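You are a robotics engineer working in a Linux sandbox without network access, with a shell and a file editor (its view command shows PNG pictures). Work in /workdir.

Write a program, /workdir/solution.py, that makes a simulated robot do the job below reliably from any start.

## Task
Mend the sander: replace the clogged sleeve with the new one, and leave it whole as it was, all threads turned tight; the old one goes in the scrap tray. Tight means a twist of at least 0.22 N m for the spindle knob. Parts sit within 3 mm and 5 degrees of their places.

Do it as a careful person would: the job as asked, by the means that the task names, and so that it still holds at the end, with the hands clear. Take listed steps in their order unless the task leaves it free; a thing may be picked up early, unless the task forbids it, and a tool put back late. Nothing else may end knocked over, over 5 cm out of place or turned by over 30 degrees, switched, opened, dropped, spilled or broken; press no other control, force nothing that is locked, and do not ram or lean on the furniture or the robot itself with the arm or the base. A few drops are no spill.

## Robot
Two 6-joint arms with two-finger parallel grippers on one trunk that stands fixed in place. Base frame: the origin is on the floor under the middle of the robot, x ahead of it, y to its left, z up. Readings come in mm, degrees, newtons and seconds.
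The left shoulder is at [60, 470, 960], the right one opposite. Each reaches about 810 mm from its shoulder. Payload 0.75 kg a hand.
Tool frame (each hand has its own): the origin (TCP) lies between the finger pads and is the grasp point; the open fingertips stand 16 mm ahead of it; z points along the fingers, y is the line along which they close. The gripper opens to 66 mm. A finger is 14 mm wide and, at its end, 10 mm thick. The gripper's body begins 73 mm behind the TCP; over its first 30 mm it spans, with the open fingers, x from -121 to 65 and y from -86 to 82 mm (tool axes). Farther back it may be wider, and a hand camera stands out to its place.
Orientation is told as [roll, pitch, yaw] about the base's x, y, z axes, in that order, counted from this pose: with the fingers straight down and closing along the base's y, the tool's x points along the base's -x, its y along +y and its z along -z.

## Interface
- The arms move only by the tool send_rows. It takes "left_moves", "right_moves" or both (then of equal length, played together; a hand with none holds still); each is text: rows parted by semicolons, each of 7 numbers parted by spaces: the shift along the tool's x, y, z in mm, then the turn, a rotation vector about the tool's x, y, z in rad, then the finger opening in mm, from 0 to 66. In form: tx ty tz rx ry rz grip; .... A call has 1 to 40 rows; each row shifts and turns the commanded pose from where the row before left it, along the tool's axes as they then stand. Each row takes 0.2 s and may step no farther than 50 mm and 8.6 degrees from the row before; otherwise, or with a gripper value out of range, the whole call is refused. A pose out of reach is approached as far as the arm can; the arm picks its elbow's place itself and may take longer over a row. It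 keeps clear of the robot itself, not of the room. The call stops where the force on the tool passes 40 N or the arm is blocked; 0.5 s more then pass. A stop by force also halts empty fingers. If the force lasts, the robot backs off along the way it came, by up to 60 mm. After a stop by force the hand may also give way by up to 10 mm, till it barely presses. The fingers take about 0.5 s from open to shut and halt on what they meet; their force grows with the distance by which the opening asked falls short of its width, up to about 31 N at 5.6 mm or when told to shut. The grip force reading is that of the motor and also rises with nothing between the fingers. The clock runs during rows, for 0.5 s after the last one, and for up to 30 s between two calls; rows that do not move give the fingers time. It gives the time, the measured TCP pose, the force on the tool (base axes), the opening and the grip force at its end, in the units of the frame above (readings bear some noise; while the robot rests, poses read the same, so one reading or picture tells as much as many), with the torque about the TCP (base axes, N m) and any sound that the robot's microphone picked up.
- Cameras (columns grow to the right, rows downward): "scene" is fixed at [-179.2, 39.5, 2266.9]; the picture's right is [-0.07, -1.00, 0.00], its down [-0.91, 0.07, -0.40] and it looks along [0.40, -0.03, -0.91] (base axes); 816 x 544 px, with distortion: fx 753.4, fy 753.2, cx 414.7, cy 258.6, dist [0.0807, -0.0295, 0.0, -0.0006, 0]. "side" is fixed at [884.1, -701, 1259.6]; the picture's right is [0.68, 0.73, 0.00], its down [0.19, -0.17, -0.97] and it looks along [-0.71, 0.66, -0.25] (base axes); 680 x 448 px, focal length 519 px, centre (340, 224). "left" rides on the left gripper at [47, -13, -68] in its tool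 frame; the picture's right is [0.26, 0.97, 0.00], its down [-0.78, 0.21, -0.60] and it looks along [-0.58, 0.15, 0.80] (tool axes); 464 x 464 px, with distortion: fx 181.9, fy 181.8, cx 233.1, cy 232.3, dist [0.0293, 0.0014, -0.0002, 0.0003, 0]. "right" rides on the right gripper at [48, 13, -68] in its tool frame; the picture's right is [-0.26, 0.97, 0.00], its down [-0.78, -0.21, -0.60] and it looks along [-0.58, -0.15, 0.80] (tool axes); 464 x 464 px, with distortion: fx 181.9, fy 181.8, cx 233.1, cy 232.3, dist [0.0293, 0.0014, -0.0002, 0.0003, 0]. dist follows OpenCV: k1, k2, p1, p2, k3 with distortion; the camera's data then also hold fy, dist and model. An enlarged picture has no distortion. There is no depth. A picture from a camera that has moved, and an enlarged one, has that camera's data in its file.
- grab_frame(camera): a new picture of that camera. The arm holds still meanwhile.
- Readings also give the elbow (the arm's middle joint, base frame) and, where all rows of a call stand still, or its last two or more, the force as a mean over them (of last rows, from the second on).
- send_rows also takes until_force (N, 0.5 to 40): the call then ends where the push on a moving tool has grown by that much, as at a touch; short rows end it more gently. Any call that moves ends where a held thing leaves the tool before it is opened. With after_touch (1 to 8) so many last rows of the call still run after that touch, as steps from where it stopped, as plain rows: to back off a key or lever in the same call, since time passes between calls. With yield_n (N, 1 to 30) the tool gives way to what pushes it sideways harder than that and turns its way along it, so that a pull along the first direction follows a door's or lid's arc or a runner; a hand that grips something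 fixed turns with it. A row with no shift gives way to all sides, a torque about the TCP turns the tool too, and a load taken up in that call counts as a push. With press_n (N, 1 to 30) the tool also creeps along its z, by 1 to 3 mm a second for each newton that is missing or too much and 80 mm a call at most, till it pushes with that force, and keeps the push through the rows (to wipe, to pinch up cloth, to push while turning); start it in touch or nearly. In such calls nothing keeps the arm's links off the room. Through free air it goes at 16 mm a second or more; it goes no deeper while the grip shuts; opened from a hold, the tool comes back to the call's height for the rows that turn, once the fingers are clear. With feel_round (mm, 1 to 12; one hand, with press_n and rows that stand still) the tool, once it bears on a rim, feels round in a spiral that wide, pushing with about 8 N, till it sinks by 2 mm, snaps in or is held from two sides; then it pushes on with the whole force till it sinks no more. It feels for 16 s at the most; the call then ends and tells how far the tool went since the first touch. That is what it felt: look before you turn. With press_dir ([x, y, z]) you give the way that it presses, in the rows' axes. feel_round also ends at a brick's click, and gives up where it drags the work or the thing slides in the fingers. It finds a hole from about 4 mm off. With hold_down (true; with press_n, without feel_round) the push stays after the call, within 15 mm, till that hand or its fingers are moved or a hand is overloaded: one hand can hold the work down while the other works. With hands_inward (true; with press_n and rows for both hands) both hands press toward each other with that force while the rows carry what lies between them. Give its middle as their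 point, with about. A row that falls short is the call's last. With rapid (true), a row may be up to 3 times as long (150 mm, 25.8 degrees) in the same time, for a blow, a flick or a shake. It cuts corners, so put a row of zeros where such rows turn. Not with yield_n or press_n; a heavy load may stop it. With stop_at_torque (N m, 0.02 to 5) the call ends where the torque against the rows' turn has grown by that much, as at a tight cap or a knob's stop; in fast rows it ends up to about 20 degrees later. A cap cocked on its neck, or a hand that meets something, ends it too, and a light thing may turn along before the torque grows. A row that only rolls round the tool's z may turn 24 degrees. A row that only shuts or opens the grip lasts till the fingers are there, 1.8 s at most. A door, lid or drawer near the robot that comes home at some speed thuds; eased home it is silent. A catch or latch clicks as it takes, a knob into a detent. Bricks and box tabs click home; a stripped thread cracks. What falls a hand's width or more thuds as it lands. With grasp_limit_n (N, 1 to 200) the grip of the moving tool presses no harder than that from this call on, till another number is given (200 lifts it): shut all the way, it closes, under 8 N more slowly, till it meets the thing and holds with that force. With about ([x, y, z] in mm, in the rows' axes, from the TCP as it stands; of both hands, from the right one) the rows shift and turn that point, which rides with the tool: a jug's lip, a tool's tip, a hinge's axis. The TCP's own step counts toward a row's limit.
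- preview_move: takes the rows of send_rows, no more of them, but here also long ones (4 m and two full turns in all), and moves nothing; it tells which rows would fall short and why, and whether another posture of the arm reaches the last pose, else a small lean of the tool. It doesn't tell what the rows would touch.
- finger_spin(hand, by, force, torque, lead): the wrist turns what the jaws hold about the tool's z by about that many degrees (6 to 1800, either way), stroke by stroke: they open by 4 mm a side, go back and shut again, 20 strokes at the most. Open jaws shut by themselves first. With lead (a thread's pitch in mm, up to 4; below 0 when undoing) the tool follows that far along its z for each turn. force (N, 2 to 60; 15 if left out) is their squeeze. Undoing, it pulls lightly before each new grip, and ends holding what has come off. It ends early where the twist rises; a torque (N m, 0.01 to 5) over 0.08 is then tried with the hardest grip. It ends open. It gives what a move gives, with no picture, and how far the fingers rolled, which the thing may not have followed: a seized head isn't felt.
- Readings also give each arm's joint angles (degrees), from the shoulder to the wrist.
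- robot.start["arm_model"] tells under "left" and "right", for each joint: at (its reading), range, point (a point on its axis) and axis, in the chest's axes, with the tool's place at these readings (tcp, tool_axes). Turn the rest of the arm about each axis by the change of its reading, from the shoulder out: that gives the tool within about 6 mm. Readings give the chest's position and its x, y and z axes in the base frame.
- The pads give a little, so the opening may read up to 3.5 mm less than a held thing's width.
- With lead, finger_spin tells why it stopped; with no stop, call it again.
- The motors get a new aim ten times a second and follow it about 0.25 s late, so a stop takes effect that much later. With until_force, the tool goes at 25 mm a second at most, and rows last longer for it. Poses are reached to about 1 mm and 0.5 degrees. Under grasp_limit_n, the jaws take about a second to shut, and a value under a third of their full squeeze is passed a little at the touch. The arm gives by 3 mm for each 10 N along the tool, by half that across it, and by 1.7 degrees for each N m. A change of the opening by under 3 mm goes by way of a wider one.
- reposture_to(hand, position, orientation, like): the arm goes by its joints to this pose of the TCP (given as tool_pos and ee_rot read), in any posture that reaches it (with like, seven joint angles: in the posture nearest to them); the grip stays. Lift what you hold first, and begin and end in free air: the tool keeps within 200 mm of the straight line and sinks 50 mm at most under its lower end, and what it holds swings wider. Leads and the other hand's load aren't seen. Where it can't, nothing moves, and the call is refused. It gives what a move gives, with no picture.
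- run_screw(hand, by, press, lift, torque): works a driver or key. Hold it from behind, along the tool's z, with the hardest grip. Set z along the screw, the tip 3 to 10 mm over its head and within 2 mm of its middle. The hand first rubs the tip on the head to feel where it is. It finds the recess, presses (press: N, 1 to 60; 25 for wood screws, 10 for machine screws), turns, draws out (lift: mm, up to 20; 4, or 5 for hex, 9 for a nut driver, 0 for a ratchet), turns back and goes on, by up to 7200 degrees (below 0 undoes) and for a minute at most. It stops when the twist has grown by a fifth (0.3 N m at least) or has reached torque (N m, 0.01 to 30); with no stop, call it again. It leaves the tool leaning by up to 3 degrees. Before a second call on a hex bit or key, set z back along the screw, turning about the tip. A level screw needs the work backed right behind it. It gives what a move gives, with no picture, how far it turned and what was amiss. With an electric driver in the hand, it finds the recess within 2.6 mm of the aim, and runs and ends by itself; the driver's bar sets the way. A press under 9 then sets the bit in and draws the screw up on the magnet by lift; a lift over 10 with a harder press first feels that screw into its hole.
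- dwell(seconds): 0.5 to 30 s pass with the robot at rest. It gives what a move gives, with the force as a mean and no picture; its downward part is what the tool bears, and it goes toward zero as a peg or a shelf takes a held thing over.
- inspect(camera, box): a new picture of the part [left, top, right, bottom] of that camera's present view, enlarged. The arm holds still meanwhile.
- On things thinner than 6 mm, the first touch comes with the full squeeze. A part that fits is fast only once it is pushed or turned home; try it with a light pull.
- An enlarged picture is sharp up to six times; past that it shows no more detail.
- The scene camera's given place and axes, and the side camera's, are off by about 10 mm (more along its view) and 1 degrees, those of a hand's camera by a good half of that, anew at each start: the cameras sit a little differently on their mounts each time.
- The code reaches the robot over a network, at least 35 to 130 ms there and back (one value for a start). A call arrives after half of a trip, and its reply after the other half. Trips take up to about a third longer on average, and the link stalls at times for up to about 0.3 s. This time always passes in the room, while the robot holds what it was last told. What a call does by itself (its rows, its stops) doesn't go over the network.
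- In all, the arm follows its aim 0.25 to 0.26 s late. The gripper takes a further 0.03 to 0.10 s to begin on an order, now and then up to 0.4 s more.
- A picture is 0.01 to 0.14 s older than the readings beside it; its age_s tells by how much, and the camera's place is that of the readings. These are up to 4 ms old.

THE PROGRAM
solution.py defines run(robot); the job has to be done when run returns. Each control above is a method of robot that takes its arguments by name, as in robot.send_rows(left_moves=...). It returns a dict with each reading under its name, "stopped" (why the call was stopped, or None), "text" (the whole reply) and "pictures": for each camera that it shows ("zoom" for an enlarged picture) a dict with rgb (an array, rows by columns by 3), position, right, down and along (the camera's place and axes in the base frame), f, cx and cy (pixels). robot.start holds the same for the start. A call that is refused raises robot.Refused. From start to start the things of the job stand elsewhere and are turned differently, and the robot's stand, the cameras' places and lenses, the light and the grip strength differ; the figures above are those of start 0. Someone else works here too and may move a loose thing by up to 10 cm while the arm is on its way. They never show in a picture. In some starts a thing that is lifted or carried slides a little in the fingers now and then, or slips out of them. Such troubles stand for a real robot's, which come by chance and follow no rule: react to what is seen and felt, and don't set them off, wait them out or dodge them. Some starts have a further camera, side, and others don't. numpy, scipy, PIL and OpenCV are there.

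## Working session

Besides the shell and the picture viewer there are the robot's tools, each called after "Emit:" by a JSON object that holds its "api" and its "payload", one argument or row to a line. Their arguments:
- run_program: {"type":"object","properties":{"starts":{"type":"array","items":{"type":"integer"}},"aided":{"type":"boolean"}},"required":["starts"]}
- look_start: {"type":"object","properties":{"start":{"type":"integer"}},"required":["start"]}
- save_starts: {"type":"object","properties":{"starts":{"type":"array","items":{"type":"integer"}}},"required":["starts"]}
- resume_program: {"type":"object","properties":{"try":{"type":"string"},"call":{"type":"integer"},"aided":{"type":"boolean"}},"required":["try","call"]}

Start 0 reads:
time: 0.0
left_tool_pos: [300.6, 470.5, 1158.3]
left_ee_rot: [0.0, 0.6, 0.1]
left_wrist_force: [0.4, -0.3, 0.3]
left_ft_torque: [-0.01, 0.0, 0.0]
left_finger_gap: 66.0
left_grip_force: 0.0
left_joint angles: [-0.2, -19.1, 0.0, 90.9, -0.1, 108.9, -0.2]
left_elbow: [17.1, 470.1, 1262.5]
right_tool_pos: [300.1, -470.6, 1156.5]
right_ee_rot: [-0.1, 0.7, -0.3]
right_wrist_force: [0.6, -0.5, 0.3]
right_ft_torque: [0.0, 0.0, 0.04]
right_finger_gap: 65.9
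right_grip_force: 0.1
right_joint angles: [-0.1, -19.1, 0.0, 90.9, -0.1, 109.0, 0.1]
right_elbow: [19.2, -468.4, 1264.2]
chest position: [0.4, -0.5, 960.7]
chest axes: [[1.0, 0.0, 0.0], [0.0, 1.0, 0.0], [0.0, 0.0, 1.0]]
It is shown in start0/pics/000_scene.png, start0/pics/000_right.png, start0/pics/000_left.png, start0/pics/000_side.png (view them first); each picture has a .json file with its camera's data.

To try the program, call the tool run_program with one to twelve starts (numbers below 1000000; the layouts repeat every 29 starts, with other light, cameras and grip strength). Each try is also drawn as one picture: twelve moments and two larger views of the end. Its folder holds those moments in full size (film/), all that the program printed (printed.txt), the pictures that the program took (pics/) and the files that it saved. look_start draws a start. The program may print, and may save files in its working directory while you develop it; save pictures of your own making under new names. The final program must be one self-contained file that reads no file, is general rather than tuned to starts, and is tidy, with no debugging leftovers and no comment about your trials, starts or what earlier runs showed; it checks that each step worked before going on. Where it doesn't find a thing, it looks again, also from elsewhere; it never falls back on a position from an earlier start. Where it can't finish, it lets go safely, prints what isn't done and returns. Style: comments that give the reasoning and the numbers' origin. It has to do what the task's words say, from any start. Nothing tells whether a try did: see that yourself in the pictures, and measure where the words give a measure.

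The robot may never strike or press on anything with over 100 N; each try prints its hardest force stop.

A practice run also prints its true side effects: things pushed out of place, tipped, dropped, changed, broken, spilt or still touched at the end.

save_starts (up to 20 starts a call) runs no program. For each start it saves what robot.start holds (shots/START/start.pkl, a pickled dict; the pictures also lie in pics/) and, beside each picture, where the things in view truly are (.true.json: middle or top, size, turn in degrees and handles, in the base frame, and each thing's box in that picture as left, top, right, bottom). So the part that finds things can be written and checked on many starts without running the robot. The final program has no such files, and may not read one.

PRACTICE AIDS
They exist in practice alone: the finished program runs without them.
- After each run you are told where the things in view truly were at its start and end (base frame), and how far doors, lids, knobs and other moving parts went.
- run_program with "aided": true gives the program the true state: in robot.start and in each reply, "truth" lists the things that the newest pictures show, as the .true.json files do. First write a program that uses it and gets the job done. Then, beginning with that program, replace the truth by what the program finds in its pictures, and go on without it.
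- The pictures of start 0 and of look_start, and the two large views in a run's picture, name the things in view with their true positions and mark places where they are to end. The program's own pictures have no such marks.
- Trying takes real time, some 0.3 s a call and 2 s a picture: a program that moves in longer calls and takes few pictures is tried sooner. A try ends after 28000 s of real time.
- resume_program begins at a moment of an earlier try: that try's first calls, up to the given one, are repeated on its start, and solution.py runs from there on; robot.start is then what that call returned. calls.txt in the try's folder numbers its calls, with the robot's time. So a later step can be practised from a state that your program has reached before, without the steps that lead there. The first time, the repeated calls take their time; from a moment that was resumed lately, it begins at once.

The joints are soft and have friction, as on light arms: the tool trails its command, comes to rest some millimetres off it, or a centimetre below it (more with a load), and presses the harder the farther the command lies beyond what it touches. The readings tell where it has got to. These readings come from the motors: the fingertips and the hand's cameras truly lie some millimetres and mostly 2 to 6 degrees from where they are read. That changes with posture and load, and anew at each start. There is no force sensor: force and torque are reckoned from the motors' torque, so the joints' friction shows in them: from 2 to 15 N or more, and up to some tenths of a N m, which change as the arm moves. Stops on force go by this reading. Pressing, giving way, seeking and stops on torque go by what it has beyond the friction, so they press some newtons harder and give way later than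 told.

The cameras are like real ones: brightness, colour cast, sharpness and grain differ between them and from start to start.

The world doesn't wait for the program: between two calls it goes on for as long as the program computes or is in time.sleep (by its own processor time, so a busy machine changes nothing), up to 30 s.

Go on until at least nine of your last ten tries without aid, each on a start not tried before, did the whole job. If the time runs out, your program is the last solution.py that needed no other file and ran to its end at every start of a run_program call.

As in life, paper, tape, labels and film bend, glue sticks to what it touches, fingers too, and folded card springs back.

```bash
cd /workdir; ls -laR . | head -60; cat start0/pics/*.json | head -100; nproc; free -g; python3 -c "import cv2, numpy, scipy; print(cv2.__version__, numpy.__version__, scipy.__version__)"
```

```text
.:
total 16
drwxr-xr-x  4 agent agent 4096 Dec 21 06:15 .
drwxr-xr-x 22 root  root  4096 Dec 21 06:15 ..
drwxr-xr-x  2 agent agent 4096 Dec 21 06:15 pics
drwxr-xr-x  3 agent agent 4096 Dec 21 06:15 start0

./pics:
total 8
drwxr-xr-x 2 agent agent 4096 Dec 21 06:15 .
drwxr-xr-x 4 agent agent 4096 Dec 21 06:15 ..

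./start0:
total 12
drwxr-xr-x 3 agent agent 4096 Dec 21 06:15 .
drwxr-xr-x 4 agent agent 4096 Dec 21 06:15 ..
drwxr-xr-x 2 agent agent 4096 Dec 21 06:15 pics

./start0/pics:
total 1472
drwxr-xr-x 2 agent agent   4096 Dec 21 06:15 .
drwxr-xr-x 3 agent agent   4096 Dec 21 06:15 ..
-rw-r--r-- 1 agent agent    274 Jan  1  1970 000_left.json
-rw-r--r-- 1 agent agent 262044 Jan  1  1970 000_left.png
-rw-r--r-- 1 agent agent    276 Jan  1  1970 000_right.json
-rw-r--r-- 1 agent agent 247408 Jan  1  1970 000_right.png
-rw-r--r-- 1 agent agent    272 Jan  1  1970 000_scene.json
-rw-r--r-- 1 agent agent 543153 Jan  1  1970 000_scene.png
-rw-r--r-- 1 agent agent    194 Jan  1  1970 000_side.json
-rw-r--r-- 1 agent agent 422798 Jan  1  1970 000_side.png
{"position": [253.9, 457.8, 1226.6], "right": [-0.2569, 0.9664, 0.0041], "down": [0.7825, 0.2055, 0.5877], "along": [0.5671, 0.1542, -0.8091], "f": 181.9, "cx": 233.1, "cy": 232.3, "fy": 181.8, "dist": [0.0293, 0.0014, -0.0002, 0.0003, 0], "model": "radial", "age_s": 0.028}{"position": [253.5, -457.2, 1226.0], "right": [0.2605, 0.9655, -0.0056], "down": [0.7824, -0.2077, 0.587], "along": [0.5657, -0.1573, -0.8095], "f": 181.9, "cx": 233.1, "cy": 232.3, "fy": 181.8, "dist": [0.0293, 0.0014, -0.0002, 0.0003, 0], "model": "radial", "age_s": 0.019}{"position": [-179.2, 39.5, 2266.9], "right": [-0.0717, -0.9974, 0.0], "down": [-0.9122, 0.0656, -0.4044], "along": [0.4034, -0.029, -0.9146], "f": 753.4, "cx": 414.7, "cy": 258.6, "fy": 753.2, "dist": [0.0807, -0.0295, 0.0, -0.0006, 0], "model": "radial", "age_s": 0.043}{"position": [884.1, -701.0, 1259.6], "right": [0.6794, 0.7338, 0.0], "down": [0.1851, -0.1713, -0.9677], "along": [-0.71, 0.6575, -0.2522], "f": 519.0, "cx": 340.0, "cy": 224.0, "age_s": 0.039}2
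               total        used        free      shared  buff/cache   available
Mem:               3           0           3           0           0           3
Swap:              0           0           0
4.12.0 2.3.5 1.16.1
```

View /workdir/start0/pics/000_scene.png

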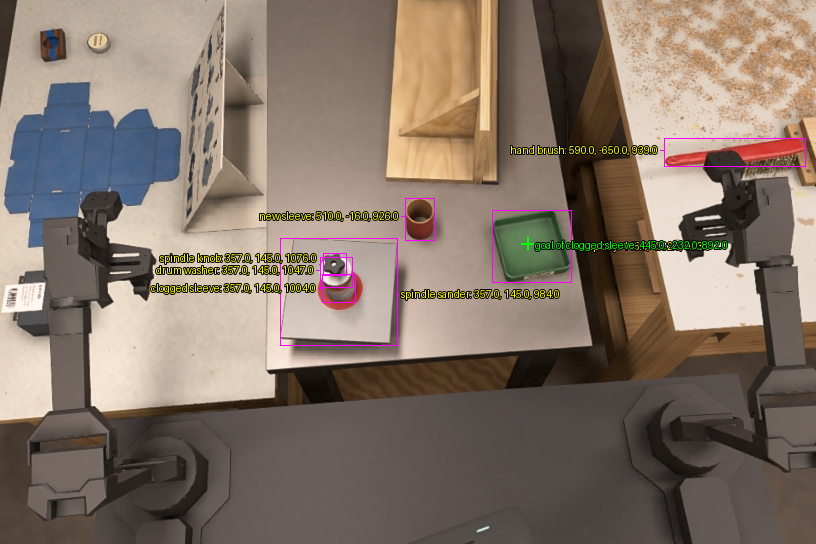

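View /workdir/start0/pics/000_side.png

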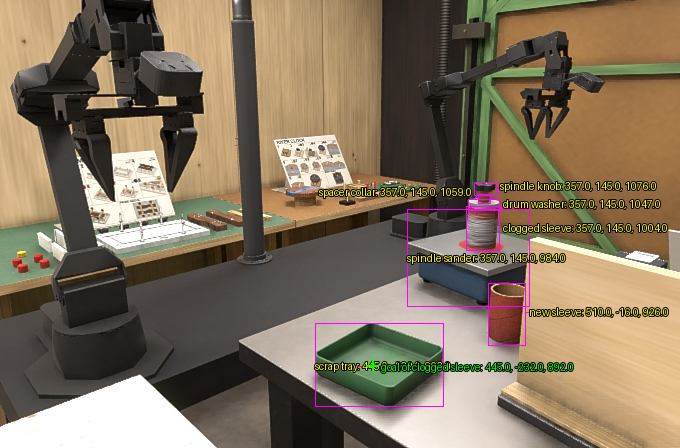

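View /workdir/start0/pics/000_left.png

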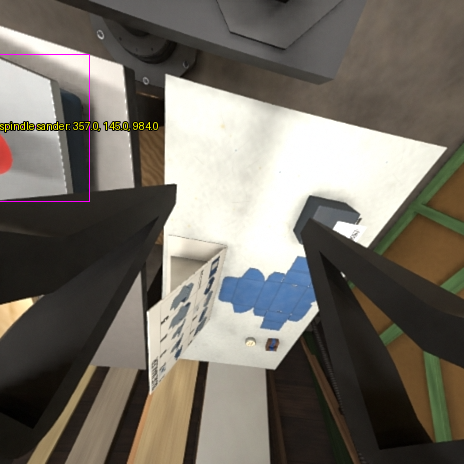

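View /workdir/start0/pics/000_right.png

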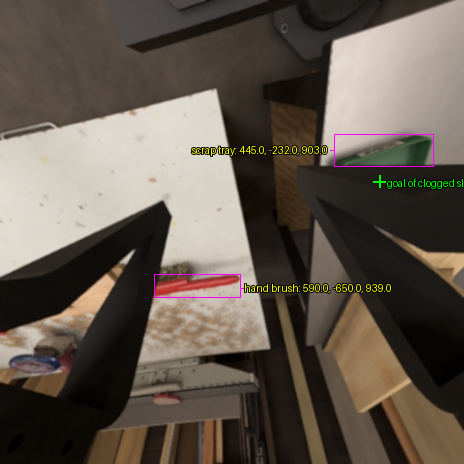

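Emit:
{"api": "save_starts", "payload": {
  "starts": [0,1,2,3,4,5,6,7,8,9,10,11,12,13,14,15,16,17,18,19]
}}

```text
shots/0: start.pkl, pics/000_scene.true.json, pics/000_right.true.json, pics/000_left.true.json, pics/000_side.true.json
shots/1: start.pkl, pics/000_scene.true.json, pics/000_right.true.json, pics/000_left.true.json, pics/000_side.true.json
shots/2: start.pkl, pics/000_scene.true.json, pics/000_right.true.json, pics/000_left.true.json, pics/000_side.true.json
shots/3: start.pkl, pics/000_scene.true.json, pics/000_right.true.json, pics/000_left.true.json, pics/000_side.true.json
shots/4: start.pkl, pics/000_scene.true.json, pics/000_right.true.json, pics/000_left.true.json, pics/000_side.true.json
shots/5: start.pkl, pics/000_scene.true.json, pics/000_right.true.json, pics/000_left.true.json, pics/000_side.true.json
shots/6: start.pkl, pics/000_scene.true.json, pics/000_right.true.json, pics/000_left.true.json, pics/000_side.true.json
shots/7: start.pkl, pics/000_scene.true.json, pics/000_right.true.json, pics/000_left.true.json, pics/000_side.true.json
shots/8: start.pkl, pics/000_scene.true.json, pics/000_right.true.json, pics/000_left.true.json, pics/000_side.true.json
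shots/9: start.pkl, pics/000_scene.true.json, pics/000_right.true.json, pics/000_left.true.json, pics/000_side.true.json
shots/10: start.pkl, pics/000_scene.true.json, pics/000_right.true.json, pics/000_left.true.json, pics/000_side.true.json
shots/11: start.pkl, pics/000_scene.true.json, pics/000_right.true.json, pics/000_left.true.json, pics/000_side.true.json
shots/12: start.pkl, pics/000_scene.true.json, pics/000_right.true.json, pics/000_left.true.json, pics/000_side.true.json
shots/13: start.pkl, pics/000_scene.true.json, pics/000_right.true.json, pics/000_left.true.json, pics/000_side.true.json
shots/14: start.pkl, pics/000_scene.true.json, pics/000_right.true.json, pics/000_left.true.json, pics/000_side.true.json
shots/15: start.pkl, pics/000_scene.true.json, pics/000_right.true.json, pics/000_left.true.json, pics/000_side.true.json
shots/16: start.pkl, pics/000_scene.true.json, pics/000_right.true.json, pics/000_left.true.json, pics/000_side.true.json
shots/17: start.pkl, pics/000_scene.true.json, pics/000_right.true.json, pics/000_left.true.json, pics/000_side.true.json
shots/18: start.pkl, pics/000_scene.true.json, pics/000_right.true.json, pics/000_left.true.json, pics/000_side.true.json
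shots/19: start.pkl, pics/000_scene.true.json, pics/000_right.true.json, pics/000_left.true.json, pics/000_side.true.json
```

Emit:
{"api": "save_starts", "payload": {
  "starts": [20,21,22,23,24,25,26,27,28,29,30,31,32,33,34,35,36,37,38,39]
}}

```text
shots/20: start.pkl, pics/000_scene.true.json, pics/000_right.true.json, pics/000_left.true.json, pics/000_side.true.json
shots/21: start.pkl, pics/000_scene.true.json, pics/000_right.true.json, pics/000_left.true.json, pics/000_side.true.json
shots/22: start.pkl, pics/000_scene.true.json, pics/000_right.true.json, pics/000_left.true.json, pics/000_side.true.json
shots/23: start.pkl, pics/000_scene.true.json, pics/000_right.true.json, pics/000_left.true.json, pics/000_side.true.json
shots/24: start.pkl, pics/000_scene.true.json, pics/000_right.true.json, pics/000_left.true.json, pics/000_side.true.json
shots/25: start.pkl, pics/000_scene.true.json, pics/000_right.true.json, pics/000_left.true.json, pics/000_side.true.json
shots/26: start.pkl, pics/000_scene.true.json, pics/000_right.true.json, pics/000_left.true.json, pics/000_side.true.json
shots/27: start.pkl, pics/000_scene.true.json, pics/000_right.true.json, pics/000_left.true.json, pics/000_side.true.json
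shots/28: start.pkl, pics/000_scene.true.json, pics/000_right.true.json, pics/000_left.true.json, pics/000_side.true.json
shots/29: start.pkl, pics/000_scene.true.json, pics/000_right.true.json, pics/000_left.true.json, pics/000_side.true.json
shots/30: start.pkl, pics/000_scene.true.json, pics/000_right.true.json, pics/000_left.true.json, pics/000_side.true.json
shots/31: start.pkl, pics/000_scene.true.json, pics/000_right.true.json, pics/000_left.true.json, pics/000_side.true.json
shots/32: start.pkl, pics/000_scene.true.json, pics/000_right.true.json, pics/000_left.true.json, pics/000_side.true.json
shots/33: start.pkl, pics/000_scene.true.json, pics/000_right.true.json, pics/000_left.true.json, pics/000_side.true.json
shots/34: start.pkl, pics/000_scene.true.json, pics/000_right.true.json, pics/000_left.true.json, pics/000_side.true.json
shots/35: start.pkl, pics/000_scene.true.json, pics/000_right.true.json, pics/000_left.true.json, pics/000_side.true.json
shots/36: start.pkl, pics/000_scene.true.json, pics/000_right.true.json, pics/000_left.true.json, pics/000_side.true.json
shots/37: start.pkl, pics/000_scene.true.json, pics/000_right.true.json, pics/000_left.true.json, pics/000_side.true.json
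shots/38: start.pkl, pics/000_scene.true.json, pics/000_right.true.json, pics/000_left.true.json, pics/000_side.true.json
shots/39: start.pkl, pics/000_scene.true.json, pics/000_right.true.json, pics/000_left.true.json, pics/000_side.true.json
```

```bash
cd /workdir; ls -R shots/0 shots/1; cat shots/0/pics/000_scene.true.json; echo; cat shots/0/pics/000_side.true.json; python3 - <<'E'
import pickle, numpy as np
s=pickle.load(open('shots/0/start.pkl','rb'))
for k,v in s.items():
    if k=='pictures':
        for c,p in v.items(): print(c,{a:(b.shape if hasattr(b,'shape') and a=='rgb' else b) for a,b in p.items()})
    else: print(k,':',v)
E
```

```text
shots/0:
pics
start.pkl

shots/0/pics:
000_left.json
000_left.png
000_left.true.json
000_right.json
000_right.png
000_right.true.json
000_scene.json
000_scene.png
000_scene.true.json
000_side.json
000_side.png
000_side.true.json

shots/1:
pics
start.pkl

shots/1/pics:
000_left.json
000_left.png
000_left.true.json
000_right.json
000_right.png
000_right.true.json
000_scene.json
000_scene.png
000_scene.true.json
000_side.json
000_side.png
000_side.true.json
{"time_s": 0.0, "things": [{"name": "spindle sander", "centre": [357.0, 145.0, 984.0], "size": [200.0, 200.0, 192.0], "yaw": -98.0, "tilt": 0, "foot_top_z": [888.0, 1080.0], "box": [280, 238, 397, 345]}, {"name": "new sleeve", "centre": [510.0, -16.0, 926.0], "size": [55.0, 55.0, 76.0], "yaw": -87.0, "tilt": 0, "foot_top_z": [888.0, 964.0], "box": [405, 198, 434, 240]}, {"name": "drum washer", "centre": [357.0, 145.0, 1047.0], "size": [56.0, 56.0, 9.0], "yaw": -98.0, "tilt": 0, "foot_top_z": [1043.0, 1052.0], "box": [320, 257, 352, 287]}, {"name": "spacer collar", "centre": [357.0, 145.0, 1059.0], "size": [22.0, 22.0, 14.0], "yaw": -98.0, "tilt": 0, "foot_top_z": [1052.0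, 1066.0]}, {"name": "spindle knob", "centre": [357.0, 145.0, 1076.0], "size": [39.0, 37.0, 20.0], "yaw": -98.0, "tilt": 0, "foot_top_z": [1066.0, 1086.0], "box": [323, 253, 346, 275]}, {"name": "clogged sleeve", "centre": [357.0, 145.0, 1004.0], "size": [55.0, 55.0, 76.0], "yaw": -98.0, "tilt": 0, "foot_top_z": [966.0, 1042.0], "box": [322, 274, 355, 302]}, {"name": "tray", "top": [445.0, -232.0, 892.0], "size": [124.0, 124.0], "yaw": -83.0}, {"name": "scrap tray", "centre": [445.0, -232.0, 903.0], "size": [130.0, 130.0, 30.0], "yaw": -83.0, "tilt": 0, "foot_top_z": [888.0, 918.0], "box": [492, 210, 571, 282]}, {"name": "hand brush", "centre": [590.0, -650.0, 939.0], "size": [284.0, 36.0, 78.0], "yaw": -85.0, "tilt": 0, "foot_top_z": [900.0, 978.0], "handles": [[583.0, -566.0, 963.0]], "box": [664, 138, 805, 166]}]}
{"time_s": 0.0, "things": [{"name": "spindle sander", "centre": [357.0, 145.0, 984.0], "size": [200.0, 200.0, 192.0], "yaw": -98.0, "tilt": 0, "foot_top_z": [888.0, 1080.0], "box": [407, 209, 529, 306]}, {"name": "new sleeve", "centre": [510.0, -16.0, 926.0], "size": [55.0, 55.0, 76.0], "yaw": -87.0, "tilt": 0, "foot_top_z": [888.0, 964.0], "box": [488, 283, 525, 345]}, {"name": "drum washer", "centre": [357.0, 145.0, 1047.0], "size": [56.0, 56.0, 9.0], "yaw": -98.0, "tilt": 0, "foot_top_z": [1043.0, 1052.0], "box": [468, 199, 499, 210]}, {"name": "spacer collar", "centre": [357.0, 145.0, 1059.0], "size": [22.0, 22.0, 14.0], "yaw": -98.0, "tilt": 0, "foot_top_z": [1052.0, 1066.0], "box": [478, 194, 490, 203]}, {"name": "spindle knob", "centre": [357.0, 145.0, 1076.0], "size": [39.0, 37.0, 20.0], "yaw": -98.0, "tilt": 0, "foot_top_z": [1066.0, 1086.0], "box": [474, 182, 496, 195]}, {"name": "clogged sleeve", "centre": [357.0, 145.0, 1004.0], "size": [55.0, 55.0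, 76.0], "yaw": -98.0, "tilt": 0, "foot_top_z": [966.0, 1042.0], "box": [466, 206, 499, 250]}, {"name": "tray", "top": [445.0, -232.0, 892.0], "size": [124.0, 124.0], "yaw": -83.0}, {"name": "scrap tray", "centre": [445.0, -232.0, 903.0], "size": [130.0, 130.0, 30.0], "yaw": -83.0, "tilt": 0, "foot_top_z": [888.0, 918.0], "box": [315, 323, 443, 406]}, {"name": "hand brush", "centre": [590.0, -650.0, 939.0], "size": [284.0, 36.0, 78.0], "yaw": -85.0, "tilt": 0, "foot_top_z": [900.0, 978.0], "handles": [[583.0, -566.0, 963.0]]}]}stopped : None
text : time: 0.0
left_tool_pos: [300.6, 470.5, 1158.3]
left_ee_rot: [0.0, 0.6, 0.1]
left_wrist_force: [0.4, -0.3, 0.3]
left_ft_torque: [-0.01, 0.0, 0.0]
left_finger_gap: 66.0
left_grip_force: 0.0
left_joint angles: [-0.2, -19.1, 0.0, 90.9, -0.1, 108.9, -0.2]
left_elbow: [17.1, 470.1, 1262.5]
right_tool_pos: [300.1, -470.6, 1156.5]
right_ee_rot: [-0.1, 0.7, -0.3]
right_wrist_force: [0.6, -0.5, 0.3]
right_ft_torque: [0.0, 0.0, 0.04]
right_finger_gap: 65.9
right_grip_force: 0.1
right_joint angles: [-0.1, -19.1, 0.0, 90.9, -0.1, 109.0, 0.1]
right_elbow: [19.2, -468.4, 1264.2]
chest position: [0.4, -0.5, 960.7]
chest axes: [[1.0, 0.0, 0.0], [0.0, 1.0, 0.0], [0.0, 0.0, 1.0]]
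time : 0.0
left_tool_pos : [300.6, 470.5, 1158.3]
left_ee_rot : [0.0, 0.6, 0.1]
left_wrist_force : [0.4, -0.3, 0.3]
left_ft_torque : [-0.01, 0.0, 0.0]
left_finger_gap : 66.0
left_grip_force : 0.0
left_joint angles : [-0.2, -19.1, 0.0, 90.9, -0.1, 108.9, -0.2]
left_elbow : [17.1, 470.1, 1262.5]
right_tool_pos : [300.1, -470.6, 1156.5]
right_ee_rot : [-0.1, 0.7, -0.3]
right_wrist_force : [0.6, -0.5, 0.3]
right_ft_torque : [0.0, 0.0, 0.04]
right_finger_gap : 65.9
right_grip_force : 0.1
right_joint angles : [-0.1, -19.1, 0.0, 90.9, -0.1, 109.0, 0.1]
right_elbow : [19.2, -468.4, 1264.2]
chest position : [0.4, -0.5, 960.7]
chest axes : [[1.0, 0.0, 0.0], [0.0, 1.0, 0.0], [0.0, 0.0, 1.0]]
scene {'position': array([-179.2,   39.5, 2266.9]), 'right': array([-0.0717, -0.9974,  0.    ]), 'down': array([-0.9122,  0.0656, -0.4044]), 'along': array([ 0.4034, -0.029 , -0.9146]), 'f': 753.4, 'cx': 414.7, 'cy': 258.6, 'fy': 753.2, 'dist': array([ 0.0807, -0.0295,  0.    , -0.0006,  0.    ]), 'model': 'radial', 'age_s': 0.043, 'rgb': (544, 816, 3)}
right {'position': array([ 253.5, -457.2, 1226. ]), 'right': array([ 0.2605,  0.9655, -0.0056]), 'down': array([ 0.7824, -0.2077,  0.587 ]), 'along': array([ 0.5657, -0.1573, -0.8095]), 'f': 181.9, 'cx': 233.1, 'cy': 232.3, 'fy': 181.8, 'dist': array([ 0.0293,  0.0014, -0.0002,  0.0003,  0.    ]), 'model': 'radial', 'age_s': 0.019, 'rgb': (464, 464, 3)}
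left {'position': array([ 253.9,  457.8, 1226.6]), 'right': array([-0.2569,  0.9664,  0.0041]), 'down': array([0.7825, 0.2055, 0.5877]), 'along': array([ 0.5671,  0.1542, -0.8091]), 'f': 181.9, 'cx': 233.1, 'cy': 232.3, 'fy': 181.8, 'dist': array([ 0.0293,  0.0014, -0.0002,  0.0003,  0.    ]), 'model': 'radial', 'age_s': 0.028, 'rgb': (464, 464, 3)}
side {'position': array([ 884.1, -701. , 1259.6]), 'right': array([0.6794, 0.7338, 0.    ]), 'down': array([ 0.1851, -0.1713, -0.9677]), 'along': array([-0.71  ,  0.6575, -0.2522]), 'f': 519.0, 'cx': 340.0, 'cy': 224.0, 'age_s': 0.039, 'rgb': (448, 680, 3)}
```

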